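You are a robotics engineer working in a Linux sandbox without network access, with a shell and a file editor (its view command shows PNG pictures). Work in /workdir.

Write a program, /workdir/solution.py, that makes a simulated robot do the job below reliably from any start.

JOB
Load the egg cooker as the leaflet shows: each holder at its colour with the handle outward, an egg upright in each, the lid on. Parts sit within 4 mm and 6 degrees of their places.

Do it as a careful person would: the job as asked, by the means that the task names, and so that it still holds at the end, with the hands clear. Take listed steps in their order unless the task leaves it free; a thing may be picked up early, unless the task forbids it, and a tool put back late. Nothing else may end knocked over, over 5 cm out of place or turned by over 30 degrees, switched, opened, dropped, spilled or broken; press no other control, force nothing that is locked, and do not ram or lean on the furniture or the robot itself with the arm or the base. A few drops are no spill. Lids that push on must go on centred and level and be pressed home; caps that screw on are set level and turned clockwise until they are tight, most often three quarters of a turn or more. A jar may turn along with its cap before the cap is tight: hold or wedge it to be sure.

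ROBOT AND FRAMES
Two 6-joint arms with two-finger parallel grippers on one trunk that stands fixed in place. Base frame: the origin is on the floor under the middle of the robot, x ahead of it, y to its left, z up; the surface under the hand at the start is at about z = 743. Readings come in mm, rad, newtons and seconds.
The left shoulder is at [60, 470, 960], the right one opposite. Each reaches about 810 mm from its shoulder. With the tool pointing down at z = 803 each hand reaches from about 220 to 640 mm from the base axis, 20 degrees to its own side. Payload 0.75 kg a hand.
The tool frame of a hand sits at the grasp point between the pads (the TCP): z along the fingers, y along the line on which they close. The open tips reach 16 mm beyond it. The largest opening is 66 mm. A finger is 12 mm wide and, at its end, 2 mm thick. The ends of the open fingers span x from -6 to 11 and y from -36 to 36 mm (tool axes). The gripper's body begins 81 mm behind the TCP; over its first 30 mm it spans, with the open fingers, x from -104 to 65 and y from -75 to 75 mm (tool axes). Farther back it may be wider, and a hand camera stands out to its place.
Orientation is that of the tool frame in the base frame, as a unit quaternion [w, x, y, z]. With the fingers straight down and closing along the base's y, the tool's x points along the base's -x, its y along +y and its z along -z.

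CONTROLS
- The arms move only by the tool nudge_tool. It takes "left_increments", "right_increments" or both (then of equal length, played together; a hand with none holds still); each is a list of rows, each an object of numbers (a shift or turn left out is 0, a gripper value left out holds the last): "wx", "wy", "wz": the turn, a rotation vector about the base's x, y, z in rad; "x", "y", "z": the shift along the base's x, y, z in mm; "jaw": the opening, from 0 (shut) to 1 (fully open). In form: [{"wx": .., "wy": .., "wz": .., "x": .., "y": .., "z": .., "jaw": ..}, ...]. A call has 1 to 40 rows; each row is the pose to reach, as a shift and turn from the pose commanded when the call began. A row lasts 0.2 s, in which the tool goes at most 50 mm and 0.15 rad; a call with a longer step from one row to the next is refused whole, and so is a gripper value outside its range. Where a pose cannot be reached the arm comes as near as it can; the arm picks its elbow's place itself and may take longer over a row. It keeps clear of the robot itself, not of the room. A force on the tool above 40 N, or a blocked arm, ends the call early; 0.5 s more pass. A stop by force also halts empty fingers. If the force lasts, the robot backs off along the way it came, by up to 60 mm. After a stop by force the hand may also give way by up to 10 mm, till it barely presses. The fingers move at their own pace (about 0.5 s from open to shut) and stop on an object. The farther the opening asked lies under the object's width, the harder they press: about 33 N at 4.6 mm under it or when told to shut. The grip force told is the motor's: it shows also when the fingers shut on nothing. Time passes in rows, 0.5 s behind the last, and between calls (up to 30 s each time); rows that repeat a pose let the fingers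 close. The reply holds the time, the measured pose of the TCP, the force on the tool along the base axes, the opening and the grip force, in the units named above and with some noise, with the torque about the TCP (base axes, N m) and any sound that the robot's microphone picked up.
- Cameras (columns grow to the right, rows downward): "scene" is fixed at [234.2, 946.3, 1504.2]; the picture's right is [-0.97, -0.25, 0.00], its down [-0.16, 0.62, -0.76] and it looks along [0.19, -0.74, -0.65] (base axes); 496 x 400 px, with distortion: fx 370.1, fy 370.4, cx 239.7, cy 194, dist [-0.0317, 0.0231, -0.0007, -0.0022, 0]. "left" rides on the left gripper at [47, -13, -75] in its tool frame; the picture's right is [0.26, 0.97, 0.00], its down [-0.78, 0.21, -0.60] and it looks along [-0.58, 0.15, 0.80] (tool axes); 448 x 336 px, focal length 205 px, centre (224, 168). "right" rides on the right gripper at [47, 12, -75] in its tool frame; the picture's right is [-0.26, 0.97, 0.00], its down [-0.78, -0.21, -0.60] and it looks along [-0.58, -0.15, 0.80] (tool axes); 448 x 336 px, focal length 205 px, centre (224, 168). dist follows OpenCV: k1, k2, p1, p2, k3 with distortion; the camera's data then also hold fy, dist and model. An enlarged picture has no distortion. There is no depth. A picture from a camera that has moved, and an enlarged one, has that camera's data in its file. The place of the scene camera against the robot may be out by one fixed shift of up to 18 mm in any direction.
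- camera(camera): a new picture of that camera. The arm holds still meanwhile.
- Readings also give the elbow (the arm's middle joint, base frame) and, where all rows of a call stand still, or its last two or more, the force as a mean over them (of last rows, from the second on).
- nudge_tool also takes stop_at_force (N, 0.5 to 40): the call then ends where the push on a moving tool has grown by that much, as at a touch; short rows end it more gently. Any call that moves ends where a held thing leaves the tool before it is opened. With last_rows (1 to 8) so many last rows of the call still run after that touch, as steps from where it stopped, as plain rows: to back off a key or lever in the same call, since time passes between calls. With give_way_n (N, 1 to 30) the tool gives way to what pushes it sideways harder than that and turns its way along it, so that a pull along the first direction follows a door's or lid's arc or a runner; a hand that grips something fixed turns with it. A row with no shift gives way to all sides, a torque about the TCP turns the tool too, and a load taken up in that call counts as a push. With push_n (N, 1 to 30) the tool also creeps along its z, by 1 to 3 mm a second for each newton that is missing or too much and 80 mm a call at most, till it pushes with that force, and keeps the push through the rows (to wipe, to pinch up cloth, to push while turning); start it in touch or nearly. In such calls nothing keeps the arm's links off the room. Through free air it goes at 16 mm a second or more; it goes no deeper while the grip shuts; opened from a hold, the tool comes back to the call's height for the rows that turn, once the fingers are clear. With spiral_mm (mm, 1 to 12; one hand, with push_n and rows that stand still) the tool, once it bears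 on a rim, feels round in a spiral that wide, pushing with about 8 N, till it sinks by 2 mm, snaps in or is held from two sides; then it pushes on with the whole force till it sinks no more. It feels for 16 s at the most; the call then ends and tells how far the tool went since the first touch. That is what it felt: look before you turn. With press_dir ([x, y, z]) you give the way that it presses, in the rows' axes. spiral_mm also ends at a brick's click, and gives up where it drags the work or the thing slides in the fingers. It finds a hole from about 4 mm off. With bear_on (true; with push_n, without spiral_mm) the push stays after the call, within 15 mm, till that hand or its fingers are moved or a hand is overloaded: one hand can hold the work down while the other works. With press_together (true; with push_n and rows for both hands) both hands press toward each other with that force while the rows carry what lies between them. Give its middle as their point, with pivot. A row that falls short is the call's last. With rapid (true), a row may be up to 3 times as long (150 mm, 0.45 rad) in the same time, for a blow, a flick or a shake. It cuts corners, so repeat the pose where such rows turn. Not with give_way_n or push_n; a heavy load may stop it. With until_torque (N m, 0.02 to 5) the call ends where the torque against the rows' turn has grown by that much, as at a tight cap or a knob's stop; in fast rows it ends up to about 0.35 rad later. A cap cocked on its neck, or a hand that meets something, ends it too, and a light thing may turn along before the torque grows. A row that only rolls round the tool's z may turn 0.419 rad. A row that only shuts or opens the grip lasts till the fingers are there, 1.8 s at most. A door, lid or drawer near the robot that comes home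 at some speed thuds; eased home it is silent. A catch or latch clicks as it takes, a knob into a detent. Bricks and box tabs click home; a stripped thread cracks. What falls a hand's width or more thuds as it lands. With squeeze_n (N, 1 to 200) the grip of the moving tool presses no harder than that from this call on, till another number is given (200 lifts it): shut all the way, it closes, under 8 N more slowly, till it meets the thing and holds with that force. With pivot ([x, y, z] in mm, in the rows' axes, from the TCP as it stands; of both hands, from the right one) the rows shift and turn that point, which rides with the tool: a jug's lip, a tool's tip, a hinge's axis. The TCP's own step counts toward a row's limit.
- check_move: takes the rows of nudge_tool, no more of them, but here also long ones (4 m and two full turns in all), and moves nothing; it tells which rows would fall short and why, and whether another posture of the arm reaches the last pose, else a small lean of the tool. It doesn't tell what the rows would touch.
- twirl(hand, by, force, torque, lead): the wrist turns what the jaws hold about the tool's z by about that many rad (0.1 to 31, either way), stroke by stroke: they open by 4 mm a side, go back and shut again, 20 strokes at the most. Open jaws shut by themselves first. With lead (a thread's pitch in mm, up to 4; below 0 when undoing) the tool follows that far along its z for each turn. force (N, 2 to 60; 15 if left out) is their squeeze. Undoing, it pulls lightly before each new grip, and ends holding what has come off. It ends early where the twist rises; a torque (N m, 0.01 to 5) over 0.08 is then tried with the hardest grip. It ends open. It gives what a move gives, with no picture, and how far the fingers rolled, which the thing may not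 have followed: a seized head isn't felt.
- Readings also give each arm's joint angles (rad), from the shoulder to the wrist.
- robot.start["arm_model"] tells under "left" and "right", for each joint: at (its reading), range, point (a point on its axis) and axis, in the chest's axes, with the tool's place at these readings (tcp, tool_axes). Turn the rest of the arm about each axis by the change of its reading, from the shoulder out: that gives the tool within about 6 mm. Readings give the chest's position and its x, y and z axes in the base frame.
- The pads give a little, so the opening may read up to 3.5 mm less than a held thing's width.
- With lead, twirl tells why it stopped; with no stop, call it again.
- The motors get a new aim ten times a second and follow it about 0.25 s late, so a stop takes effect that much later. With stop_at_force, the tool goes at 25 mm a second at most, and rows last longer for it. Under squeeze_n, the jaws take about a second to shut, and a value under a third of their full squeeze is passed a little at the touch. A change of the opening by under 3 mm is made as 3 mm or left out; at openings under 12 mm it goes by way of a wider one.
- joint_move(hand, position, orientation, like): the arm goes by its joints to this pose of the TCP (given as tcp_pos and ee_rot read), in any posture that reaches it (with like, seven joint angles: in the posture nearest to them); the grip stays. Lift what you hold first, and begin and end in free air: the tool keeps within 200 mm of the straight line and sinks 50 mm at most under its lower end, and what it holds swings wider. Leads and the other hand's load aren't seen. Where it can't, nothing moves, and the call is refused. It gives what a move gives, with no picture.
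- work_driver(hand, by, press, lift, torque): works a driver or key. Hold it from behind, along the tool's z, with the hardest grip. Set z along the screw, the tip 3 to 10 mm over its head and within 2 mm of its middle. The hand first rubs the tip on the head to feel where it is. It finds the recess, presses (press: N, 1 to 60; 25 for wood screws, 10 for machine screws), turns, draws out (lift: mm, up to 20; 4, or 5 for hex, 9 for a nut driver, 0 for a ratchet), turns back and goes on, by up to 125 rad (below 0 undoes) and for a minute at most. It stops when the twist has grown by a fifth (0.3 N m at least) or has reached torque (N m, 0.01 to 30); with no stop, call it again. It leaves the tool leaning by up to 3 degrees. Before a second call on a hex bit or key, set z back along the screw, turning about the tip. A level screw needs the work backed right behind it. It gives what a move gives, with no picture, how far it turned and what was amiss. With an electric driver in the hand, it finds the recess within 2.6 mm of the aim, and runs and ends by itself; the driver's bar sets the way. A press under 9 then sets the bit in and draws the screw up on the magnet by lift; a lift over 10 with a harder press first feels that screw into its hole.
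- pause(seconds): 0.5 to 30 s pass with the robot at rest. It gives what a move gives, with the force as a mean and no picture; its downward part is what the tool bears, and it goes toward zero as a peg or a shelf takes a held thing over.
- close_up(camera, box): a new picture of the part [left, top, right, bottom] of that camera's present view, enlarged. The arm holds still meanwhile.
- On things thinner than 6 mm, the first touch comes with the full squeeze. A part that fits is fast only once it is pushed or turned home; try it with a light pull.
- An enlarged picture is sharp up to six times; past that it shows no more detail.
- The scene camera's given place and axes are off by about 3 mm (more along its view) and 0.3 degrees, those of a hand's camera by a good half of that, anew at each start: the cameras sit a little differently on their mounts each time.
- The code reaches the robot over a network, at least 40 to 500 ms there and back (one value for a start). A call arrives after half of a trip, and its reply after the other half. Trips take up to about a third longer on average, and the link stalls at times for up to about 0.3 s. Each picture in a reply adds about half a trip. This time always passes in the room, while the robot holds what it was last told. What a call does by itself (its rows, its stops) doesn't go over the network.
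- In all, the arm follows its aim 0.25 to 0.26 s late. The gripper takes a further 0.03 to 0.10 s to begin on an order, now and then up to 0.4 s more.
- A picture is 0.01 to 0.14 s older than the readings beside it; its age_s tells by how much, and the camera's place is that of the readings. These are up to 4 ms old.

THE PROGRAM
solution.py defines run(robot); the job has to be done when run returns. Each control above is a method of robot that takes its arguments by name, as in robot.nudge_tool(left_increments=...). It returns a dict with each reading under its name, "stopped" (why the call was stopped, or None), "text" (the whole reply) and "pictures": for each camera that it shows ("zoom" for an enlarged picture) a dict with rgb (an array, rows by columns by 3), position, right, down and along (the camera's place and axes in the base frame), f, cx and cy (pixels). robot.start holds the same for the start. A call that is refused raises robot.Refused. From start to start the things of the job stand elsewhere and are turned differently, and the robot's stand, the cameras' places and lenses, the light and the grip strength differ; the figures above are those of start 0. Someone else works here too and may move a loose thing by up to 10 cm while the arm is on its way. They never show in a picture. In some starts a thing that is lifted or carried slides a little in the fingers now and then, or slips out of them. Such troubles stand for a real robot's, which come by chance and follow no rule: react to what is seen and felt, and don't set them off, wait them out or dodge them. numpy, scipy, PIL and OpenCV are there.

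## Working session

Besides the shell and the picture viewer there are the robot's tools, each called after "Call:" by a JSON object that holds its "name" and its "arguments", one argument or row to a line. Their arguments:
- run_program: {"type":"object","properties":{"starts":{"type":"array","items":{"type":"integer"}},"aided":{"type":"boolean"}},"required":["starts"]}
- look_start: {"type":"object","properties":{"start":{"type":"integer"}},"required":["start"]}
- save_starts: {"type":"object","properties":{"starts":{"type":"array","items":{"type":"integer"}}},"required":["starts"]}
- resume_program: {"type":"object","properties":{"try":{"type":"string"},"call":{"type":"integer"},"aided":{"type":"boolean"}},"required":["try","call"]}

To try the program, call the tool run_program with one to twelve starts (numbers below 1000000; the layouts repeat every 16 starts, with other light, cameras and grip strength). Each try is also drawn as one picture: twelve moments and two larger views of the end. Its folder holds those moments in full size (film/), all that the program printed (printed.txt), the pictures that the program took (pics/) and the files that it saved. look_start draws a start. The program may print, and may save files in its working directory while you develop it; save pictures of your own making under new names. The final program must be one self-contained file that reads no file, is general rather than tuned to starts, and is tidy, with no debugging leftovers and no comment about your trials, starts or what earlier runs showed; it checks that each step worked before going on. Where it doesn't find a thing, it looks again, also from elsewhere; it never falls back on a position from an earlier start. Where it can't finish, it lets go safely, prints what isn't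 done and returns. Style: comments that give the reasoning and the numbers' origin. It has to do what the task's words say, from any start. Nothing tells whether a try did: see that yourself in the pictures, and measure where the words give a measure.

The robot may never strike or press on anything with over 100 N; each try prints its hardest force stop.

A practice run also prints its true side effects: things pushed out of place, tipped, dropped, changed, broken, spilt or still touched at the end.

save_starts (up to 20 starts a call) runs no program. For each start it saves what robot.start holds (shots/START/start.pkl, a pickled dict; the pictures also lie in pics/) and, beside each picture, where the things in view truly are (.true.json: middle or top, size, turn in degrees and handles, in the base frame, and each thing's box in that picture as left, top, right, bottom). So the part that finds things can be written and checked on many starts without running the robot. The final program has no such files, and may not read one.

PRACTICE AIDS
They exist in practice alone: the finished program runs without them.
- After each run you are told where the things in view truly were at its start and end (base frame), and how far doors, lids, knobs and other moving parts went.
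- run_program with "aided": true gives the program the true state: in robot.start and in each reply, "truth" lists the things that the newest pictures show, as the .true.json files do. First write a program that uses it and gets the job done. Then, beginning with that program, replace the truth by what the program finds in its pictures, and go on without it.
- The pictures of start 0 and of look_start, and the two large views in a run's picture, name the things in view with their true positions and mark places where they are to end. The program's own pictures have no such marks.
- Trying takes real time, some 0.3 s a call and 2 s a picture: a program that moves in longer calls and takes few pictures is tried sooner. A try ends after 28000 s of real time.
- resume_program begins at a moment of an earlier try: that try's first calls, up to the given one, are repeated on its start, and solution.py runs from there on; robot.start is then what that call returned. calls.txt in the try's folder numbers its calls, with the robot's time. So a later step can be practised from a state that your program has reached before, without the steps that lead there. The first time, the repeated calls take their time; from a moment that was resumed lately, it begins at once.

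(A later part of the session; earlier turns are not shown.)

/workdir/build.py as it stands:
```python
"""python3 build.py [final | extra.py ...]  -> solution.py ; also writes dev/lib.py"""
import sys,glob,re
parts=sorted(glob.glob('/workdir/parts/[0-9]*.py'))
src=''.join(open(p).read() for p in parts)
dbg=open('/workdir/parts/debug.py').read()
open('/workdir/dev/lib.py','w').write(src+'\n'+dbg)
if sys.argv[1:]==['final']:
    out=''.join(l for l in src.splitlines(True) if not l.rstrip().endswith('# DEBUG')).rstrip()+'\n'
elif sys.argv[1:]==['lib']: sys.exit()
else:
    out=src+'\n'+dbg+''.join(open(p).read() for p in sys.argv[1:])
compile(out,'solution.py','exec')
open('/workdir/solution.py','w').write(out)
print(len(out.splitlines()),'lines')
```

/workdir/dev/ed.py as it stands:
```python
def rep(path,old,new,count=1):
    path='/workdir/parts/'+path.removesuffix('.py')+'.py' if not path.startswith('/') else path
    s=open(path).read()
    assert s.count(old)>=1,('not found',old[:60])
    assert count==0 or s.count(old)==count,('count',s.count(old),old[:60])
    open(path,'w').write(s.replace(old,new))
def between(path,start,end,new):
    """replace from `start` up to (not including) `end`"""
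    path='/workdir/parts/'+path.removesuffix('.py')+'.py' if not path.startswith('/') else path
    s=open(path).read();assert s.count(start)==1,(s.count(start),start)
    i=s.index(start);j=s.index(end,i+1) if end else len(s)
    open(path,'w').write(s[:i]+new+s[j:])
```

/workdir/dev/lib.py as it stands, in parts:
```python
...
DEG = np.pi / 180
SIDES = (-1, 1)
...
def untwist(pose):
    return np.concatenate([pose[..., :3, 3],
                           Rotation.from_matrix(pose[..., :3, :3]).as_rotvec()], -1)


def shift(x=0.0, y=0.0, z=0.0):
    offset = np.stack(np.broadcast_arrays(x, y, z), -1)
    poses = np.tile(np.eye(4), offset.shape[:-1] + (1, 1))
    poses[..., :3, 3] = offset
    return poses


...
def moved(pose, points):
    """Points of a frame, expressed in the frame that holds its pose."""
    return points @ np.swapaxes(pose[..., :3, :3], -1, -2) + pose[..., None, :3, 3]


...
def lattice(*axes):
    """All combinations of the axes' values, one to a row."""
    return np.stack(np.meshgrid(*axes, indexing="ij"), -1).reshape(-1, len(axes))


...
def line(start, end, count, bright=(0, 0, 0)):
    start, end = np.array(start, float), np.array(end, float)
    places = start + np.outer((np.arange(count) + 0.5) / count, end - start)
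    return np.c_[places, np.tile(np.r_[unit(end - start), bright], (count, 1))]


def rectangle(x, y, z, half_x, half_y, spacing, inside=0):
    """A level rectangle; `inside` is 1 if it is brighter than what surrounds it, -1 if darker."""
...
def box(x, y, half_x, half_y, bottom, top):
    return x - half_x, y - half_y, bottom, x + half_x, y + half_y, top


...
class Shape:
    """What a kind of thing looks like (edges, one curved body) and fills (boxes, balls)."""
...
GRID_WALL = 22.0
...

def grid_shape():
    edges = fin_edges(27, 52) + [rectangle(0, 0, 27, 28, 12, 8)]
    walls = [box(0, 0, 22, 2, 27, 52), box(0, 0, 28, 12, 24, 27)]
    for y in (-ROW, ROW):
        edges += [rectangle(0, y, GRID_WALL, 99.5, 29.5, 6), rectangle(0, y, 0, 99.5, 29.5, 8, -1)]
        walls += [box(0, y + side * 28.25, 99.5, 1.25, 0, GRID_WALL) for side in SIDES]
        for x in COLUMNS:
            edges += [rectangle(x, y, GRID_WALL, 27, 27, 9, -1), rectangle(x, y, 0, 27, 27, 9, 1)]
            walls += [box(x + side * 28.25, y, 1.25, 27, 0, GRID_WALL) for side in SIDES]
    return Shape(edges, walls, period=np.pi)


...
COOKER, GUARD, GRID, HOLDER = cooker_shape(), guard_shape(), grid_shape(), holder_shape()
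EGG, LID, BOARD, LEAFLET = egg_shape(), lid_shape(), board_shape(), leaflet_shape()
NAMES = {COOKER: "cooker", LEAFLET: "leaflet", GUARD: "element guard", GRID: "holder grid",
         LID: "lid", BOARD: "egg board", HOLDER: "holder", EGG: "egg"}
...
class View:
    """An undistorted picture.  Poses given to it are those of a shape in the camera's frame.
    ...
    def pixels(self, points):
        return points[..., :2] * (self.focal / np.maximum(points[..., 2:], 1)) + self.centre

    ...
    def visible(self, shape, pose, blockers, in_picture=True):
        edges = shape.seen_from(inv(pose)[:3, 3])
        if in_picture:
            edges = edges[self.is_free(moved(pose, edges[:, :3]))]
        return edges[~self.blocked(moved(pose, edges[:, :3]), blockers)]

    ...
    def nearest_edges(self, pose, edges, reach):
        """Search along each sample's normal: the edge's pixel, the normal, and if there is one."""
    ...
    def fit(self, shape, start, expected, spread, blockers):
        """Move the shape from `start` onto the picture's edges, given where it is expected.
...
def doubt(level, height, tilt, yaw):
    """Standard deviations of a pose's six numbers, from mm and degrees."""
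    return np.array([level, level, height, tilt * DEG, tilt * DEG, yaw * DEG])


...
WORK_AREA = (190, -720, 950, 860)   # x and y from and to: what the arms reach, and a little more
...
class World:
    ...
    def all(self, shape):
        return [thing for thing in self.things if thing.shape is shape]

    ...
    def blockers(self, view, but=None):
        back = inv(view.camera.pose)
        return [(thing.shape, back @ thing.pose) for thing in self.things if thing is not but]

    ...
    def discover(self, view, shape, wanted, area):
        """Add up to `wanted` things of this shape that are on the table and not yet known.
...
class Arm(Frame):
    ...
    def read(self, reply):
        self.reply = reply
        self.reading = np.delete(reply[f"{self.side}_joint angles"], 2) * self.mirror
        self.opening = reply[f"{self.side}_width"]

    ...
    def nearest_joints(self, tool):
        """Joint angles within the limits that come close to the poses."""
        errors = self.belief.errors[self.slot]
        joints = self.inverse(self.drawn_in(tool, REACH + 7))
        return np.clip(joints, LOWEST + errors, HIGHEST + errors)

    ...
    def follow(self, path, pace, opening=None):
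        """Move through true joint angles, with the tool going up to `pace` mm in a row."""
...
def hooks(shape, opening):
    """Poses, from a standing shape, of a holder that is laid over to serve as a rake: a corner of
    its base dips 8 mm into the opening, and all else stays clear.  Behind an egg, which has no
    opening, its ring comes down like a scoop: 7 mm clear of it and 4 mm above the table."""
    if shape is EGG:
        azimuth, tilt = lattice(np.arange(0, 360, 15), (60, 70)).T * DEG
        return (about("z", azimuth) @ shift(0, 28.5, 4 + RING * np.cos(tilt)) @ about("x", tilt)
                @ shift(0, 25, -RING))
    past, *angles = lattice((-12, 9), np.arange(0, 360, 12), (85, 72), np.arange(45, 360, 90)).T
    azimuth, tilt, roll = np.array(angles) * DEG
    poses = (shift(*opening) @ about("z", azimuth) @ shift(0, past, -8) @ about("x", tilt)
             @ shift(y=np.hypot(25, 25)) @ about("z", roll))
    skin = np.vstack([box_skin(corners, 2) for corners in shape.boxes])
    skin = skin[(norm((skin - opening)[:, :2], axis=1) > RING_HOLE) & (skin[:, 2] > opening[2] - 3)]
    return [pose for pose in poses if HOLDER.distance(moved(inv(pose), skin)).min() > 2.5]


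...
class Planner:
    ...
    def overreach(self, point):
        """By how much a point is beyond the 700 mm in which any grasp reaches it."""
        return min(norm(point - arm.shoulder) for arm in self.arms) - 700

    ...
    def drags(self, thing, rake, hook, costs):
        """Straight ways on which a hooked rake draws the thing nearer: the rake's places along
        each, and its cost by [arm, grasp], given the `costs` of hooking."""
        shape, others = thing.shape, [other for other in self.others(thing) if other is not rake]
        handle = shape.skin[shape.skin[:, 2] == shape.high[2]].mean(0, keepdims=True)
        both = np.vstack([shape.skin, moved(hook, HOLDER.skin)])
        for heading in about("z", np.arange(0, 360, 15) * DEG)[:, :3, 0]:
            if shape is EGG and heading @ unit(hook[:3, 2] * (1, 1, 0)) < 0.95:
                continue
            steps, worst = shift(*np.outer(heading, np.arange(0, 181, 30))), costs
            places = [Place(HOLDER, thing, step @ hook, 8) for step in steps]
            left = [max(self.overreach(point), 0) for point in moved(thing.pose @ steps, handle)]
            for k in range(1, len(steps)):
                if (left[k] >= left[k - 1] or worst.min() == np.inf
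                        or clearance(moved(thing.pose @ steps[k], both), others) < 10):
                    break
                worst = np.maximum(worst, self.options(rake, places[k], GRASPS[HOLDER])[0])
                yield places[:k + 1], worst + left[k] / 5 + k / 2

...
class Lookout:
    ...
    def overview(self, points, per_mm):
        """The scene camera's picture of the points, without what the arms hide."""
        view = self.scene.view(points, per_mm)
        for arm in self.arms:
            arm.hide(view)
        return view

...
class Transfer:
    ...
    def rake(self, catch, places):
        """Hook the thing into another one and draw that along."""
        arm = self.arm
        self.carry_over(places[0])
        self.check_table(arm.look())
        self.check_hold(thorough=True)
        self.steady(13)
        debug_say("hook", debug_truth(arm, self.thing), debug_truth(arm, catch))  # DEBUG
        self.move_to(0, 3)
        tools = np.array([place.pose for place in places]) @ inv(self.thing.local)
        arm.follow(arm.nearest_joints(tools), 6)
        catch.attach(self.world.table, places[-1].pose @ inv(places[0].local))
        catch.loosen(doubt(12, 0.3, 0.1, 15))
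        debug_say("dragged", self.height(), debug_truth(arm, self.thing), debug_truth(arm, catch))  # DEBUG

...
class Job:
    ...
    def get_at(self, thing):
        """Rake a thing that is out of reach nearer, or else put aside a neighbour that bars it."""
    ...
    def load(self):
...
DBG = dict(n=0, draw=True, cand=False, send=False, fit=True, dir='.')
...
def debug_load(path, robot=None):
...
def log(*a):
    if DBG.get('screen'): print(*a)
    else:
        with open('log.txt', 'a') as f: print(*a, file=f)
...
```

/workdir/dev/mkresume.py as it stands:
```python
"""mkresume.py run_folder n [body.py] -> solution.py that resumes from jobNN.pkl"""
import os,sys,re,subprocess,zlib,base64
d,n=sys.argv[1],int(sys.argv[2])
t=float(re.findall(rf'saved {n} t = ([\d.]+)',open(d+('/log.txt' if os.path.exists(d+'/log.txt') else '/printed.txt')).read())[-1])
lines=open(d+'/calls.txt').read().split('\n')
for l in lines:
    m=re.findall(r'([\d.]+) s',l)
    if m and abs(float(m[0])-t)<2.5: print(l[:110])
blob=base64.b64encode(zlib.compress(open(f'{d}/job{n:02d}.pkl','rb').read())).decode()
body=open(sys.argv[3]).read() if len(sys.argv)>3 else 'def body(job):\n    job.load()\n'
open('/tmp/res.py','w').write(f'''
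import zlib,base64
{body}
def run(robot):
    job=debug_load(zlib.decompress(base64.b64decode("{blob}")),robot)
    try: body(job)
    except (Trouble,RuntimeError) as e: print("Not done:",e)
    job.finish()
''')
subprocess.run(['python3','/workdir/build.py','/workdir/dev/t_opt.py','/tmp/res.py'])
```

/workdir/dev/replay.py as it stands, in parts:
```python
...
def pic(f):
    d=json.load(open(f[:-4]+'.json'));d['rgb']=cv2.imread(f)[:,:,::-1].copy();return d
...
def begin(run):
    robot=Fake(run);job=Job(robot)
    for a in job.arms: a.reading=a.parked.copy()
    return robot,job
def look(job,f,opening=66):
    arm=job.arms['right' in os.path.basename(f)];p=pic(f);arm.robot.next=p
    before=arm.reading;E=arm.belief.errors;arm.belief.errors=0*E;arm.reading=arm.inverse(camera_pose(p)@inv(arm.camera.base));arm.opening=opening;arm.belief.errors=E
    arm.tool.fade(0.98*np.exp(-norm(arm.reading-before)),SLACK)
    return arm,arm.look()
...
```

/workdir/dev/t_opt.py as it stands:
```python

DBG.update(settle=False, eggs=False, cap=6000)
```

```bash
cd /workdir; grep -n "grid" runs/042_start50002/log.txt | grep -v search | head -44 | cut -c1-175
```

```text
7:   fit#4 scene holder grid: q=0.78 hits=285 step=[ 2.8 -1.  -1.8] [ 0.3  0.1 -0. ] s=3
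8:[20] found holder grid [827.  390.4 776.8] 0
106:[388] absent holder grid 0.71 327
130:   fit#60 left holder grid: q=0.32 hits=145 step=[-18.4  -5.2  -0.3] [-0.1 -0.1 20.6] s=5
131:   fit#61 left holder grid: q=0.32 hits=144 step=[-18.2  -5.2  -0.3] [-0.1 -0.1 20.6] s=4
132:   fit#62 left holder grid: q=0.18 hits=76 step=[-6.6 -3.9  0. ] [-0.  -0.   5.3] s=1
133:   fit#63 left holder grid: q=0.18 hits=75 step=[-6.6 -4.   0. ] [-0.  -0.   5.2] s=0
134:[447] forget holder grid [710.4 383.4 749. ]
135:[447] TROUBLE the holder grid is not where the rake should have left it
136:   fit#64 scene holder grid: q=0.79 hits=287 step=[ 1.6 -1.2 -1.2] [ 0.3 -0.1 -0.1] s=4
137:[461] found holder grid [789.  385.8 775.4] 0
138:[604] review the holder grid inf None
139:[604] plan holder grid take [3.7 inf] leave [2.1 inf] -> left 13.2 [500. 480.] lean/roll [36.  0.] w 16.0 tips [35. 37. 14.] 31
140:   fit#65 left holder grid: q=0.51 hits=185 step=[-0.3 -0.5 -0.4] [ 0.1 -0.1  0. ] s=3
141:   fit#66 left holder grid: q=0.50 hits=184 step=[-0.6 -0.7 -0.6] [ 0.1 -0.1  0. ] s=1
142:   fit#67 scene holder grid: q=0.78 hits=283 step=[ 1.4 -1.2 -1.1] [ 0.1 -0.1 -0. ] s=2
143:   fit#68 scene holder grid: q=0.77 hits=281 step=[ 1.6 -1.4 -1.2] [ 0.1 -0.1 -0. ] s=2
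144:   fit#69 left holder grid: q=0.45 hits=126 step=[-0.4 -0.6  1.3] [-0.1  0.2 -0. ] s=5
145:   fit#70 left holder grid: q=0.47 hits=130 step=[-0.6 -0.8  1.1] [-0.1  0.2 -0. ] s=3
146:   fit#71 scene holder grid: q=0.75 hits=251 step=[ 1.1 -0.9 -0.8] [ 0.1 -0.1  0. ] s=2
147:   fit#72 scene holder grid: q=0.76 hits=254 step=[ 1.2 -1.  -0.9] [ 0.1 -0.1 -0. ] s=2
148:   fit#73 left holder grid: q=0.43 hits=105 step=[-0.6 -0.   0.8] [-0.1  0.1 -0.1] s=3
149:   fit#74 left holder grid: q=0.49 hits=117 step=[-1.  -0.1  0.7] [-0.1  0.1 -0.2] s=1
150:   fit#75 scene holder grid: q=0.74 hits=222 step=[ 0.9 -0.7 -0.6] [ 0.1 -0.1  0. ] s=1
151:   fit#76 scene holder grid: q=0.76 hits=225 step=[ 1.1 -0.9 -0.8] [ 0.1 -0.1  0. ] s=1
154:   fit#77 left holder grid: q=0.70 hits=131 step=[-0.4 -0.5  1.5] [-0.6  1.1 -0.5] s=1
155:   fit#78 left holder grid: q=0.70 hits=131 step=[-0.4 -0.5  1.5] [-0.6  1.1 -0.5] s=1
158:   fit#79 left holder grid: q=0.64 hits=126 step=[ 0.5  1.  -2.8] [ 3.7 -0.5  0.3] s=16
159:   fit#80 left holder grid: q=0.65 hits=127 step=[ 0.4  1.  -2.7] [ 3.7 -0.6  0.4] s=1
160:   fit#81 scene holder grid: q=0.77 hits=160 step=[ 1.1 -0.7  0.3] [-0.1 -0.4  0.3] s=3
161:   fit#82 scene holder grid: q=0.78 hits=162 step=[ 1.  -0.6  0.4] [-0.1 -0.4  0.3] s=2
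164:   fit#83 left holder grid: q=0.49 hits=98 step=[ 0.   0.  -0.3] [ 0.1  0.2 -0. ] s=1
165:   fit#84 left holder grid: q=0.53 hits=105 step=[-0.1  0.1 -0.4] [ 0.4  0.3 -0.2] s=0
166:   fit#85 scene holder grid: q=0.78 hits=166 step=[ 1.1  0.4 -1.3] [ 0.  -0.6 -0. ] s=1
167:   fit#86 scene holder grid: q=0.78 hits=166 step=[ 1.2  0.1 -1.6] [ 0.  -0.6 -0. ] s=0
175:   fit#87 left holder grid: q=0.51 hits=148 step=[-1.8 -1.6 -0.9] [-0.   0.   0.4] s=2
176:   fit#88 left holder grid: q=0.51 hits=148 step=[-1.8 -1.6 -0.9] [-0.   0.   0.4] s=1
178:   fit#89 left holder grid: q=0.49 hits=188 step=[-2.1 -0.5 -1.8] [0.1 0.1 0.3] s=6
179:   fit#90 left holder grid: q=0.49 hits=188 step=[-2.1 -0.5 -1.8] [0.1 0.1 0.3] s=6
180:   fit#91 left holder grid: q=0.50 hits=216 step=[-1.  -0.8 -0.9] [ 0.1  0.  -0.3] s=2
181:   fit#92 left holder grid: q=0.47 hits=200 step=[-1.1 -0.2 -0.9] [0.1 0.  0.1] s=2
182:[679] forget holder grid [498.9 480.3 749.3]
183:[679] TROUBLE the holder grid did not stay where it was put
184:   fit#93 scene holder grid: q=0.77 hits=316 step=[ 0.6 -1.6 -1. ] [ 0.2  0.1 -0.1] s=3
```

```bash
cd /workdir && grep -B12 "TROUBLE the fingers shut" runs/042_start500007/log.txt | cut -c1-150; grep -A14 "hook" runs/042_start500007/log.txt | grep -v "fit#\|down\|put cost\|hover" | cut -c1-230 | head -8; grep "egg" runs/042_start500007/log.txt | grep "found\|forget" | tail -n +7 | head -5
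```

```text
[174] found green holder [572.7  73.  807.8] 0
saved 0 t = 174.1
[174] plan element guard take [ 0. inf] leave [0.4 inf] -> left 0.5 goal lean/roll [12.  0.] w 4.0 tips [ 0.  0. 20.] 1
   fit#19 left element guard: q=0.95 hits=171 step=[-0.9 -0.9  1.3] [0.1 0.1 0. ] s=3
   fit#20 left element guard: q=0.61 hits=77 step=[-0.3 -0.7  0.9] [-0.   0.  -0.2] s=6
   fit#21 left element guard: q=0.68 hits=87 step=[-0.5 -0.9  1. ] [ 0.   0.  -1.1] s=2
   fit#22 left element guard: q=0.30 hits=35 step=[ 0.7 -0.6  0. ] [-0.1 -0.  -0.1] s=5
   fit#23 left element guard: q=0.32 hits=37 step=[ 1.5 -0.8 -0.1] [ 0.  0. -0.] s=0
   fit#24 scene element guard: q=0.70 hits=107 step=[ 0.2 -1.3 -1.8] [-0.   0.1 -0. ] s=13
   fit#25 scene element guard: q=0.71 hits=109 step=[ 0.4 -1.3 -1.9] [-0.1  0.  -0. ] s=2
[187] bend 184 at grasp [-1.   0.3  0.3 -0.1 -0.2  0.1]
[190] closed 0.0 [-1.   0.5  0.3 -0.2 -0.2  0.1] 
[190] TROUBLE the fingers shut to 0.0 mm instead of on the element guard
[785] hook est [ 789.7 -164.1  815.9] tilt 69.9 truth [([789.0, -160.0, 816.0], 69, -32.0)] est [ 787.  -168.   779.3] tilt 0.0 truth [([785.0, -164.0, 778.0], 0, 15.0)]
[791] dragged -3.7545908840013453 est [ 771.5 -220.9  798.8] tilt 69.6 truth [([771.0, -218.0, 799.0], 69, -32.0)] est [ 769.9 -225.5  779.3] tilt 0.0 truth []
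[796] absent egg 0.8 251
[796] in hand True 10.9 [ 1.5  0.3 -1.9  0.3  0.2  0.1] est [ 772.3 -223.8  930.1] tilt 69.2 truth [([770.0, -218.0, 930.0], 69, -32.0)]
[807] in hand True 10.9 [ 2.3  0.1 -1.8  0.1 -0.1  0.1] est [315.    5.  940.9] tilt 0.3 truth [([314.0, 8.0, 941.0], 0, 0.0)]
--
[1064] hook est [701.3  75.1 824.2] tilt 72.0 truth [([699.0, 78.0, 824.0], 72, 102.0)] est [757.2 100.  807.5] tilt 0.1 truth [([754.0, 103.0, 807.0], 0, -74.0)]
[1069] dragged -2.3902727542030107 est [677.   63.8 808.7] tilt 72.2 truth [([675.0, 66.0, 809.0], 72, 102.0)] est [731.5  84.6 807.4] tilt 0.1 truth [([735.0, 93.0, 807.0], 0, -70.0)]
[15] found egg [ 696.5 -178.5  784.7] 0
[828] forget egg [ 769.9 -225.5  750.5]
[840] found egg [ 862.2 -310.5  769.8] 90
```

```bash
cd /workdir && python3 - <<'E'
import cv2,numpy as np
fs=['runs/042_start50002/fit089.jpg','runs/042_start50002/fit091.jpg','runs/042_start500007/fit019.jpg','runs/042_start500007/fit022.jpg']
ims=[cv2.resize(cv2.imread(f),(672,504),interpolation=cv2.INTER_AREA) for f in fs]
cv2.imwrite('/tmp/a.jpg',np.vstack([np.hstack(ims[:2]),np.hstack(ims[2:])]))
E
```

```text
(no output)
```

View /tmp/a.jpg

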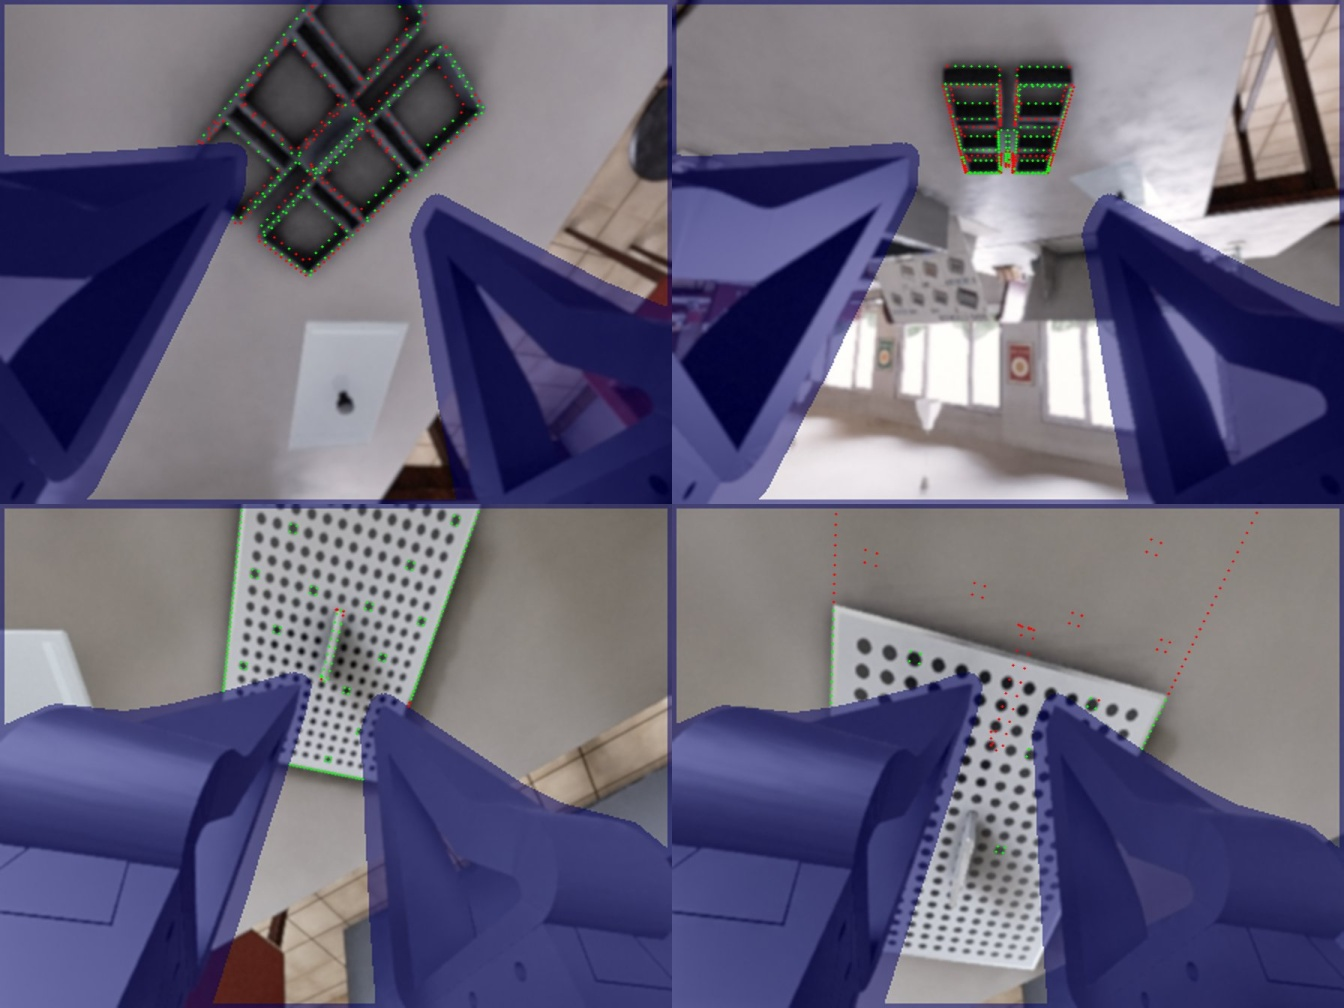

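```bash
cd /workdir && python3 - <<'E'
import cv2,numpy as np
a=cv2.imread('runs/042_start50002/fit087.jpg');b=cv2.imread('runs/042_start50002/fit073.jpg')
cv2.imwrite('/tmp/a.jpg',np.hstack([a[:480,150:800],b[:480,150:800]]))
E
for r in runs/03[36]* runs/042*; do echo -n "${r##*start}:"; grep "left holder grid" $r/log.txt | head -4 | sed 's/.*q=\([0-9.]*\).*/\1/' | tr '\n' ' '; done; echo; grep "left element guard" runs/042_start50002/log.txt | head -5 | cut -c1-110;  grep "left .*holder:" runs/042_start50002/log.txt | head -5 | cut -c1-110
```

```text
11:0.59 0.60 0.06 0.28 15:0.65 0.66 0.68 0.69 17:0.60 0.58 0.59 0.59 18:0.62 0.61 0.69 0.69 20:0.57 0.56 0.65 0.66 22:0.58 0.57 0.54 0.54 24:0.55 0.54 0.58 0.57 28:0.68 0.68 0.76 0.76 29:0.60 0.63 0.55 0.56 3:0.51 0.49 0.54 0.53 15:0.66 0.65 0.68 0.68 18:0.66 0.66 0.19 0.28 23:0.66 0.64 0.71 0.71 40000:0.71 0.71 0.67 0.68 40001:0.53 0.55 0.59 0.59 40004:0.47 0.49 0.52 0.52 40006:0.56 0.57 0.65 0.64 40009:0.73 0.54 0.54 0.54 40010:0.65 0.65 0.68 0.69 500007:0.74 0.75 0.75 0.76 500007:0.74 0.76 0.78 0.77 50002:0.32 0.32 0.18 0.18 60001:0.46 0.47 0.53 0.53 60009:0.58 0.60 0.17 0.41 
   fit#19 left element guard: q=0.88 hits=232 step=[ 1.6 -0.3  1.7] [-0.3 -0.1 -0. ] s=5
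   fit#20 left element guard: q=0.89 hits=234 step=[ 1.7 -0.4  1.6] [-0.3 -0.1 -0. ] s=3
   fit#21 left element guard: q=0.87 hits=183 step=[-0.5 -0.2  1.4] [-0.2  0.  -0. ] s=6
   fit#22 left element guard: q=0.87 hits=183 step=[-0.5 -0.2  1.4] [-0.2  0.  -0. ] s=5
   fit#23 left element guard: q=0.94 hits=165 step=[-0.1 -0.  -0.1] [-0.1  0.  -0.1] s=0
   fit#32 left yellow holder: q=0.88 hits=111 step=[-0.1 -0.3 -0.2] [-0.1  0.1 -0.1] s=1
   fit#33 left yellow holder: q=0.89 hits=124 step=[-0.  -0.4 -0.4] [-0.1  0.1 -0.1] s=2
   fit#34 left yellow holder: q=0.85 hits=116 step=[ 0.2 -0.4 -0.4] [-0.1  0.1 -0. ] s=3
   fit#35 left yellow holder: q=0.82 hits=113 step=[ 0.3 -0.6 -0.2] [-0.1  0.1 -0.1] s=1
   fit#36 left yellow holder: q=0.81 hits=88 step=[ 0.3 -0.9  0.5] [-0.4  0.4 -0.3] s=1
```

View /tmp/a.jpg

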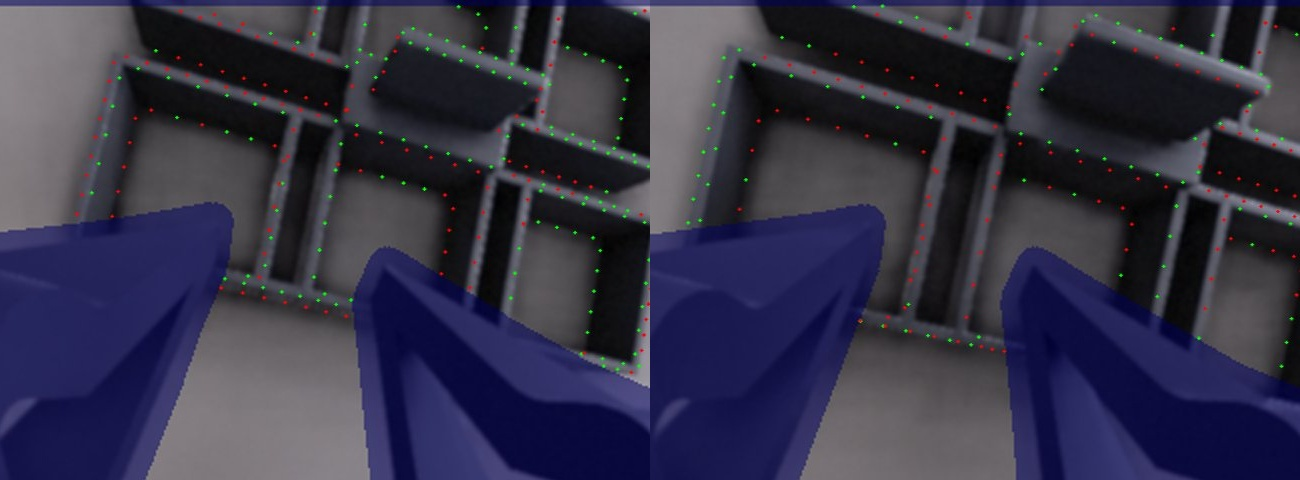

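```bash
cd /workdir && export OMP_NUM_THREADS=1 && cat > dev/gridm1.py <<'E'
from replay import *
import re,lib
DBG.update(draw=False,screen=True,fit=False);lib.debug_say=lambda *a:None
class Rb:
    def camera(s,camera): return dict(pictures={camera:s.next})
def after(run,n):
    t=float(re.findall(rf'saved {n} t = ([\d.]+)',open(run+'/log.txt').read())[-1])
    calls=[l.split() for l in open(run+'/calls.txt') if l.strip()]
    k=sum(1 for c in calls if c[3] in('camera','close_up') and float(c[1])<=t+1.0)
    files=[f for f in sorted(glob.glob(run+'/pics/*.png'),key=lambda f:int(os.path.basename(f).split('_')[0])) if not os.path.basename(f).startswith('000')]
    job=debug_load(f'{run}/job{n:02d}.pkl');r=Rb()
    for a in job.arms: a.robot=r
    return job,files[:k],files[k:]
if __name__=='__main__':
  out=[]
  for run in sorted(glob.glob('/workdir/runs/03[36]_*')+glob.glob('/workdir/runs/042_*')):
    if not os.path.exists(run+'/job01.pkl'): continue
    job,before,files=after(run,1);g=job.world.all(GRID)
    if not g: continue
    g=g[0];qs=[]
    for f,op in [(f,66) for f in before if 'left' in f][:5]+[(f,28) for f in files if 'left' in f][:3]:
        arm,v=look(job,f,op);pose=inv(v.camera.pose)@g.pose;bl=job.world.blockers(v,g)
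        p,_,q,h=v.fit(GRID,pose,pose,np.diag(doubt(3,3,1,1)**2),bl)
        if q>0.42 and h>60:
            out.append(dict(f=f,free=v.free,pose=p,prior=pose,bl=[(NAMES[s],x) for s,x in bl],focal=v.focal,centre=v.centre+.5,near=op<60));qs.append(round(q,2))
    print(run[-12:],qs)
  pickle.dump(out,open('/workdir/dev/gridpics.pkl','wb'));print(len(out))
E
cd dev && python3 gridm1.py | tail -8
```

```text
6_start40009 [0.68, 0.54, 0.78]
6_start40010 [0.86, 0.77, 0.83, 0.77]
_start500007 [0.8, 0.74, 0.68, 0.8, 0.72]
_start500007 [0.81, 0.74, 0.68, 0.81, 0.72]
2_start50002 [0.69, 0.69, 0.72]
2_start60001 [0.9, 0.69, 0.69, 0.84]
2_start60009 [0.85, 0.79, 0.87, 0.78]
91
```

```bash
cd /workdir/dev && export OMP_NUM_THREADS=1 && python3 - <<'E'
import pickle,numpy as np
D=pickle.load(open('gridpics.pkl','rb'));print(sum(d['near'] for d in D))
from gridm1 import *
job,b,f=after('/workdir/runs/042_start60001',1);print([os.path.basename(x) for x in b[-3:]+f[:6]])
print([l for l in open('/workdir/runs/042_start60001/calls.txt') if 'nudge' not in l][48:54])
print(open('/workdir/runs/042_start60001/log.txt').read().split('saved 1')[1][:20])
print([os.path.basename(x) for x in b[:40:3]])
E
```

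```text
33
['123_left.png', '131_left.png', '133_left.png', '135_left.png', '140_left.png', '146_left.png', '149_left.png', '150_zoom.png', '151_zoom.png']
['90 196.2 s close_up\n', '91 196.5 s camera\n', '103 206.1 s camera\n', '110 215.4 s camera\n', '112 216.8 s camera\n', '114 221.8 s camera\n']
 t = 216.7
[217] mis
['008_zoom.png', '011_zoom.png', '014_zoom.png', '017_zoom.png', '020_zoom.png', '023_zoom.png', '026_zoom.png', '032_right.png', '043_right.png', '060_left.png', '075_left.png', '088_left.png', '098_left.png', '101_zoom.png']
```

```bash
cd /workdir/dev && export OMP_NUM_THREADS=1 && python3 - <<'E'
s=open('gridm1.py').read()
s=s.replace("k=sum(1 for c in calls if c[3] in('camera','close_up') and float(c[1])<=t+1.0)","last=max(int(c[0]) for c in calls if float(c[1])<=t+1.0)")
s=s.replace("    job=debug_load","    k=sum(int(os.path.basename(f).split('_')[0])<=last for f in files)\n    job=debug_load")
open('gridm1.py','w').write(s)
E
python3 gridm1.py | tail -5; cat > gridm2.py <<'E'
from replay import *
import lib
D=pickle.load(open('gridpics.pkl','rb'));SH={n:s for s,n in NAMES.items()}
for d in D:
    d['v']=View(pic(d['f'])['rgb'],d['focal'],d['centre'],None);d['v'].free=d['free'];d['bl']=[(SH[n],x) for n,x in d['bl']]
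P0=dict(ox=99.5,oy=29.5,bx=99.5,by=29.5,it=27,ib=27,wall=22,bot=0,brx=28,bry=12,brz=27,fx=22,fy=2,fz=52,row=39,col=70)
def groups(p):
    g=dict(fin=[rectangle(0,0,p['fz'],p['fx'],p['fy'],5)],finv=[line((x,y,p['brz']),(x,y,p['fz']),3) for x in(-p['fx'],p['fx']) for y in (-p['fy'],p['fy'])],bridge=[rectangle(0,0,p['brz'],p['brx'],p['bry'],8)],ot=[],ob=[],it=[],ib=[])
    for y in (-p['row'],p['row']):
        g['ot']+=[rectangle(0,y,p['wall'],p['ox'],p['oy'],6)];g['ob']+=[rectangle(0,y,p['bot'],p['bx'],p['by'],8,-1)]
        for x in (-p['col'],0,p['col']):
            g['it']+=[rectangle(x,y,p['wall'],p['it'],p['it'],9,-1)];g['ib']+=[rectangle(x,y,p['bot'],p['ib'],p['ib'],9,1)]
    return g
def solids(p):
    w=[box(0,0,p['fx'],p['fy'],p['brz'],p['fz']),box(0,0,p['brx'],p['bry'],p['brz']-3,p['brz'])]
    o=min(p['oy'],p['by']);i=max(p['it'],p['ib']);m,h=(o+i)/2,max((o-i)/2,.2)
    for y in (-p['row'],p['row']):
        w+=[box(0,y+s*m,min(p['ox'],p['bx']),h,p['bot'],p['wall']) for s in SIDES]
        for x in (-p['col'],0,p['col']): w+=[box(x+s*m,y,h,i,p['bot'],p['wall']) for s in SIDES]
    return w
def shape(p,only=None): return Shape(sum((v for k,v in groups(p).items() if only in (None,k)),[]),solids(p),period=np.pi,spacing=60)
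SP=np.diag(doubt(2,2,1,1)**2)
def score(S,DD,keep=False):
    q=[]
    for d in DD:
        pose,_,a,h=d['v'].fit(S,d['pose'],d['prior'],SP,d['bl']);q.append(a)
        if keep: d['pose']=pose
    return np.array(q)
def report(p,DD):
    for k in groups(p):
        S=shape(p,k);n=f=h=0
        for d in DD:
            v=d['v'];e=v.visible(S,d['pose'],d['bl'])
            if len(e)<2: continue
            tol=max(1.1,.6*v.focal/moved(d['pose'],GRID.corners)[:,2].mean())
            t,nn,fo=v.nearest_edges(d['pose'],e,np.ceil(2*tol));m=((t-v.pixels(moved(d['pose'],e[:,:3])))*nn).sum(1)
            n+=len(e);f+=fo.sum();h+=(fo&(abs(m)<tol)).sum()
        print(f'{k}: n={n/len(DD):.0f} found {f/n:.2f} hit {h/n:.2f}',end=' | ')
    print()
if __name__=='__main__':
    N=[d for d in D if d['near']][::2];F=[d for d in D if not d['near']][::2];p=dict(P0)
    best=score(shape(p),N,True).mean();print(len(N),best,score(shape(p),F).mean());report(p,N)
    for step in (1,0.5):
        for k in p:
            for sg in (step,-step):
                moved_=False
                while True:
                    t=dict(p);t[k]+=sg;s=score(shape(t),N).mean()
                    if s>best+0.002: best,p,moved_=s,t,True;score(shape(p),N,True)
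                    else: break
                if moved_: break
        print(best,score(shape(p),F).mean(),p,flush=True);report(p,N)
E
timeout 570 python3 gridm2.py
```

```text
_start500007 [0.81, 0.74, 0.68]
2_start50002 [0.69, 0.69]
2_start60001 [0.9, 0.69, 0.69]
2_start60009 [0.85, 0.79, 0.87]
60
1 0.7558139534883721 0.764439008299261Traceback (most recent call last):
  File "/workdir/dev/gridm2.py", line 42, in <module>
    best=score(shape(p),N,True).mean();print(len(N),best,score(shape(p),F).mean());report(p,N)
                                                                                   ~~~~~~^^^^^
  File "/workdir/dev/gridm2.py", line 38, in report
    print(f'{k}: n={n/len(DD):.0f} found {f/n:.2f} hit {h/n:.2f}',end=' | ')
                                          ~^~
ZeroDivisionError: division by zero
```

```bash
cd /workdir/dev && export OMP_NUM_THREADS=1 && python3 - <<'E'
s=open('gridm1.py').read()
s=s.replace("[(f,28) for f in files if 'left' in f][:3]","[(f,28) for f in (before+files)[:110] if 'left' in f and norm(np.array(json.load(open(f[:-4]+'.json'))['position'])-g.middle)<240][:3]")
open('gridm1.py','w').write(s)
E
python3 gridm1.py | tail -5; timeout 560 python3 gridm2.py
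```

```text
_start500007 [0.81, 0.74, 0.68, 0.75, 0.76, 0.79]
2_start50002 [0.69, 0.69, 0.5, 0.48]
2_start60001 [0.9, 0.69, 0.69, 0.51, 0.53, 0.57]
2_start60009 [0.85, 0.79, 0.87, 0.57]
112
27 0.6134550266809308 0.764439008299261
fin: n=16 found 0.98 hit 0.74 | finv: n=7 found 0.78 hit 0.65 | bridge: n=14 found 0.89 hit 0.79 | ot: n=84 found 0.93 hit 0.57 | ob: n=14 found 0.37 hit 0.21 | it: n=76 found 0.93 hit 0.76 | ib: n=40 found 0.59 hit 0.41 | 
0.6847934332720799 0.7936652723297936 {'ox': 99.5, 'oy': 30.5, 'bx': 99.5, 'by': 30.5, 'it': 27, 'ib': 27, 'wall': 22, 'bot': 0, 'brx': 28, 'bry': 12, 'brz': 27, 'fx': 22, 'fy': 2, 'fz': 52, 'row': 39, 'col': 72}
fin: n=16 found 0.97 hit 0.69 | finv: n=7 found 0.83 hit 0.68 | bridge: n=14 found 0.88 hit 0.69 | ot: n=84 found 0.90 hit 0.71 | ob: n=12 found 0.46 hit 0.23 | it: n=76 found 0.94 hit 0.84 | ib: n=40 found 0.59 hit 0.41 | 
0.7052361981652892 0.7887758636190191 {'ox': 99.0, 'oy': 30.5, 'bx': 99.5, 'by': 30.5, 'it': 27, 'ib': 27, 'wall': 22, 'bot': 0, 'brx': 28.5, 'bry': 12, 'brz': 27, 'fx': 22, 'fy': 2, 'fz': 52, 'row': 39.5, 'col': 71.5}
fin: n=16 found 0.97 hit 0.70 | finv: n=7 found 0.78 hit 0.68 | bridge: n=14 found 0.90 hit 0.80 | ot: n=84 found 0.89 hit 0.70 | ob: n=13 found 0.43 hit 0.22 | it: n=77 found 0.94 hit 0.89 | ib: n=39 found 0.59 hit 0.42 | 
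```

```bash
cd /workdir/dev && export OMP_NUM_THREADS=1 && cat > gridm3.py <<'E'
from gridm2 import *
print([t['size'] for t in json.load(open('/workdir/shots/0/pics/000_scene.true.json'))['things'] if 'grid' in t['name']])
N=[d for d in D if d['near']][int(sys.argv[1])::2];F=[d for d in D if not d['near']][int(sys.argv[1])::2];p=dict(P0,it=26.5,ib=26.5)
best=score(shape(p),N,True).mean();print(len(N),best,score(shape(p),F).mean())
for step in (1,0.4):
    for k in ('wall','it','ib','bot','brx','bry','brz','fx','fy','ox','oy','bx','by'):
        for sg in (step,-step):
            moved_=False
            while True:
                t=dict(p);t[k]=round(t[k]+sg,2);s=score(shape(t),N).mean()
                if s>best+0.002: best,p,moved_=s,t,True;score(shape(p),N,True)
                else: break
            if moved_: break
print(best,score(shape(p),F).mean(),p,flush=True);report(p,N);print(np.sort(100*score(shape(p),N)).round()[:8],np.mean([untwist(inv(d['prior'])@d['pose'])[:3] for d in N],0))
E
(timeout 560 python3 gridm3.py 0 > /tmp/g0 & timeout 560 python3 gridm3.py 1 >/tmp/g1; wait; cat /tmp/g0 /tmp/g1)
```

```text
[[199.0, 137.0, 52.0]]
27 0.6408413256316599 0.7884943362191025
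0.6794402555876852 0.7942593855035864 {'ox': 99.5, 'oy': 30.1, 'bx': 100.5, 'by': 29.9, 'it': 26.5, 'ib': 26.5, 'wall': 22, 'bot': 0, 'brx': 28.4, 'bry': 12, 'brz': 27, 'fx': 22, 'fy': 2, 'fz': 52, 'row': 39, 'col': 70}
fin: n=16 found 0.98 hit 0.75 | finv: n=7 found 0.79 hit 0.70 | bridge: n=14 found 0.90 hit 0.83 | ot: n=83 found 0.89 hit 0.64 | ob: n=13 found 0.39 hit 0.21 | it: n=77 found 0.94 hit 0.86 | ib: n=39 found 0.59 hit 0.42 | 
[50. 56. 57. 58. 59. 61. 61. 61.] [ 0.  -0.4 -0.5]
[[199.0, 137.0, 52.0]]
27 0.6295396196803762 0.7750247377521323
0.6684328799383314 0.7720490797471173 {'ox': 99.5, 'oy': 30.1, 'bx': 99.5, 'by': 30.1, 'it': 26.5, 'ib': 26.5, 'wall': 22, 'bot': 0, 'brx': 28, 'bry': 12, 'brz': 27, 'fx': 22, 'fy': 1.6, 'fz': 52, 'row': 39, 'col': 70}
fin: n=16 found 0.97 hit 0.78 | finv: n=7 found 0.84 hit 0.72 | bridge: n=14 found 0.90 hit 0.82 | ot: n=84 found 0.90 hit 0.63 | ob: n=13 found 0.44 hit 0.23 | it: n=77 found 0.94 hit 0.86 | ib: n=40 found 0.59 hit 0.38 | 
[47. 55. 60. 61. 62. 63. 63. 63.] [-0.3 -0.5 -0.2]
```

```bash
cd /workdir && export OMP_NUM_THREADS=1 && cat > /tmp/e7.py <<'E'
import sys; sys.path.insert(0,'/workdir/dev')
from ed import *
rep('2_shapes','''def grid_shape():
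''','''def grid_shape():
    """The light tops of its walls look 0.5 mm wider a side than they are.  Their feet stand in
    shadow, and so get few samples."""
''')
rep('2_shapes','rectangle(0, y, GRID_WALL, 99.5, 29.5, 6), rectangle(0, y, 0, 99.5, 29.5, 8, -1)','rectangle(0, y, GRID_WALL, 100, 30, 7), rectangle(0, y, 0, 100, 30, 12, -1)')
rep('2_shapes','''            edges += [rectangle(x, y, GRID_WALL, 27, 27, 9, -1), rectangle(x, y, 0, 27, 27, 9, 1)]''',
'''            edges += [rectangle(x, y, GRID_WALL, 26.5, 26.5, 7, -1),
                      rectangle(x, y, 0, 26.5, 26.5, 40, 1)]''')
E
python3 /tmp/e7.py && python3 build.py lib && cd dev && cat > gridm4.py <<'E'
from gridm2 import *
np.set_printoptions(precision=2)
old=shape(P0)
for near in (True,False):
    DD=[d for d in D if d['near']==near]
    print(near,*[np.percentile(score(S,DD),[0,10,50,90]) for S in (old,GRID)])
    for dx,dy in ((70,0),(0,20),(16,0),(0,78)):
        print('   shifted',dx,dy,*[np.percentile([d['v'].fit(S,d['pose']@shift(dx,dy),d['pose']@shift(dx,dy),SP,d['bl'])[2] for d in DD[::2]],[50,90,100]) for S in (old,GRID)])
DBG.update(draw=False,screen=True,fit=False);lib.debug_say=lambda *a:None
from gridm1 import after
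for run in sorted(glob.glob('/workdir/runs/033_*')+glob.glob('/workdir/runs/042_*')):
    robot,job=begin(run);h=job.world.height+np.array([-8,157]);v=job.lookout.overview(lattice(WORK_AREA[::2],WORK_AREA[1::2],h),1.0)
    j0=debug_load(run+'/job00.pkl');job.world.discover(v,GRID,1,WORK_AREA);g=job.world.all(GRID)
    if g:
        pose=inv(v.camera.pose)@g[0].pose
        print(round(norm(g[0].middle-j0.world.all(GRID)[0].middle)),*[np.round(v.fit(S,pose,pose,SP,[])[2:],2) for S in (old,GRID)],end='; ',flush=True)
    else: print(run[-9:],'none',[l for l in open(run+'/log.txt') if 'found holder grid' in l][0][:6],end='; ')
E
timeout 570 python3 gridm4.py
```

```text
True [0.46 0.5  0.59 0.72] [0.5  0.68 0.73 0.82]
   shifted 70 0 [0.39 0.51 0.63] [0.45 0.66 0.7 ]
   shifted 0 20 [0.29 0.35 0.39] [0.33 0.38 0.43]
   shifted 16 0 [0.43 0.51 0.61] [0.49 0.59 0.61]
   shifted 0 78 [0.34 0.65 0.76] [0.45 0.75 0.82]
False [0.52 0.64 0.76 0.89] [0.56 0.66 0.79 0.89]
   shifted 70 0 [0.47 0.59 0.9 ] [0.47 0.63 0.95]
   shifted 0 20 [0.4  0.46 0.56] [0.41 0.48 0.67]
   shifted 16 0 [0.58 0.68 0.83] [0.58 0.71 0.86]
   shifted 0 78 [0.46 0.71 0.76] [0.44 0.73 0.83]
7 [  0.77 337.  ] [  0.84 345.  ]; 9 [  0.66 287.  ] [  0.78 320.  ]; 11 [  0.72 308.  ] [  0.7 284. ]; 18 [  0.75 326.  ] [  0.79 323.  ]; 16 [  0.66 285.  ] [  0.66 270.  ]; 6 [  0.81 334.  ] [  0.8 317. ]; 19 [  0.72 313.  ] [  0.78 318.  ]; 18 [  0.69 290.  ] [  0.71 285.  ]; 9 [  0.62 266.  ] [  0.77 306.  ]; 33_start3 none [16] f; 5 [  0.77 333.  ] [  0.85 349.  ]; 22 [  0.68 287.  ] [  0.72 289.  ]; 17 [  0.7 306. ] [  0.76 311.  ]; 14 [  0.63 273.  ] [  0.66 271.  ]; 
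```

```bash
cd /workdir && awk '$2>783 && $2<800 && $4!="nudge_tool"' runs/042_start500007/calls.txt | tr '\n' ';'; python3 - <<'E'
import cv2,numpy as np,glob,os
run='runs/042_start500007'
calls=[l.split() for l in open(run+'/calls.txt') if l.strip()]
files=[f for f in sorted(glob.glob(run+'/pics/*.png'),key=lambda f:int(os.path.basename(f).split('_')[0])) if not os.path.basename(f).startswith('000')]
pc=[c for c in calls if c[3] in('camera','close_up')];print(len(pc),len(files))
import json
sel=[f for f in files if 'right' in f and 380<int(os.path.basename(f).split('_')[0])<520]
sel=[(f,json.load(open(f[:-4]+'.json'))['position']) for f in sel]
sel=[(f,p) for f,p in sel if p[0]>640 and p[2]<1080];print([(os.path.basename(f),np.round(p).tolist()) for f,p in sel])
ims=[cv2.imread(f) for f,p in sel[:8]][-5:]
cv2.imwrite('/tmp/a.jpg',np.hstack([ims[k] for k in (0,2,4)]))
E
```

```text
430 785.5 s camera;431 785.8 s camera;434 791.5 s camera;435 791.8 s camera;437 795.7 s camera;438 796.3 s close_up;439 796.8 s camera;1066 1066
[('438_right.png', [650.0, -240.0, 1070.0]), ('460_right.png', [677.0, -199.0, 981.0]), ('462_right.png', [677.0, -199.0, 981.0]), ('464_right.png', [676.0, -201.0, 891.0]), ('465_right.png', [676.0, -201.0, 891.0]), ('467_right.png', [676.0, -201.0, 891.0]), ('475_right.png', [677.0, -200.0, 888.0]), ('476_right.png', [677.0, -200.0, 888.0]), ('479_right.png', [659.0, -257.0, 872.0]), ('480_right.png', [659.0, -257.0, 872.0]), ('482_right.png', [659.0, -257.0, 1004.0]), ('484_right.png', [659.0, -257.0, 1004.0])]
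```

View /tmp/a.jpg

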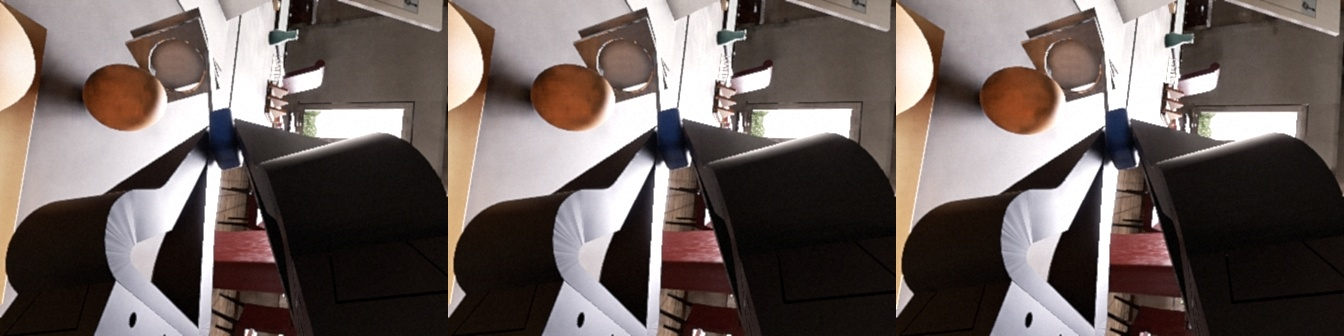

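```bash
cd /workdir && python3 - <<'E'
import cv2,numpy as np
run='runs/042_start500007/pics/'
cv2.imwrite('/tmp/a.jpg',np.hstack([cv2.imread(run+f) for f in ('479_right.png','480_right.png','482_right.png')]))
E
```

```text
(no output)
```

View /tmp/a.jpg

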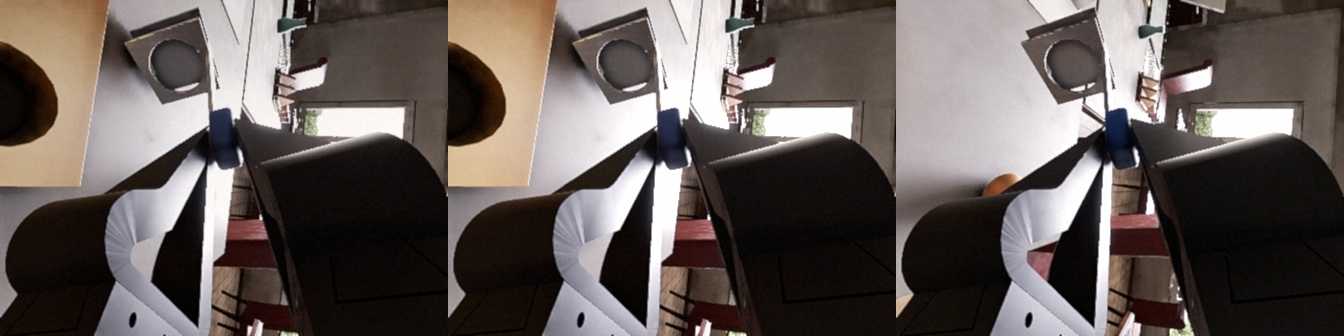

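```bash
cd /workdir && grep "saved [0-4] \|\] rake" runs/042_start500007/log.txt | head; cat > /tmp/e8.py <<'E'
import sys; sys.path.insert(0,'/workdir/dev')
from ed import *
rep('8_transfer','arm.follow(arm.nearest_joints(tools), 6)','arm.follow(arm.nearest_joints(tools), 22 if catch.shape is EGG else 6)')
rep('6_plan','(1, 1, 0)) < 0.95:','(1, 1, 0)) < 0.99:')
rep('6_plan','(60, 70)).T * DEG','(75, 85)).T * DEG')
E
python3 /tmp/e8.py; cat > /tmp/body.py <<'E'
def body(job):
    egg = max(job.world.all(EGG), key=lambda e: job.planner.overreach(e.middle))
    job.recover = lambda: None
    job.get_at(egg)
E
python3 dev/mkresume.py runs/042_start500007 2 /tmp/body.py
```

```text
saved 0 t = 174.1
saved 1 t = 338.9
saved 2 t = 420.0
saved 3 t = 494.1
saved 4 t = 591.2
[735] rake blue holder right 12.0 3
[1023] rake green holder left 12.0 2
[1256] rake yellow holder left 12.0 6
2416 lines
226 417.6 s camera
227 420.0 s nudge_tool
228 420.3 s camera
```

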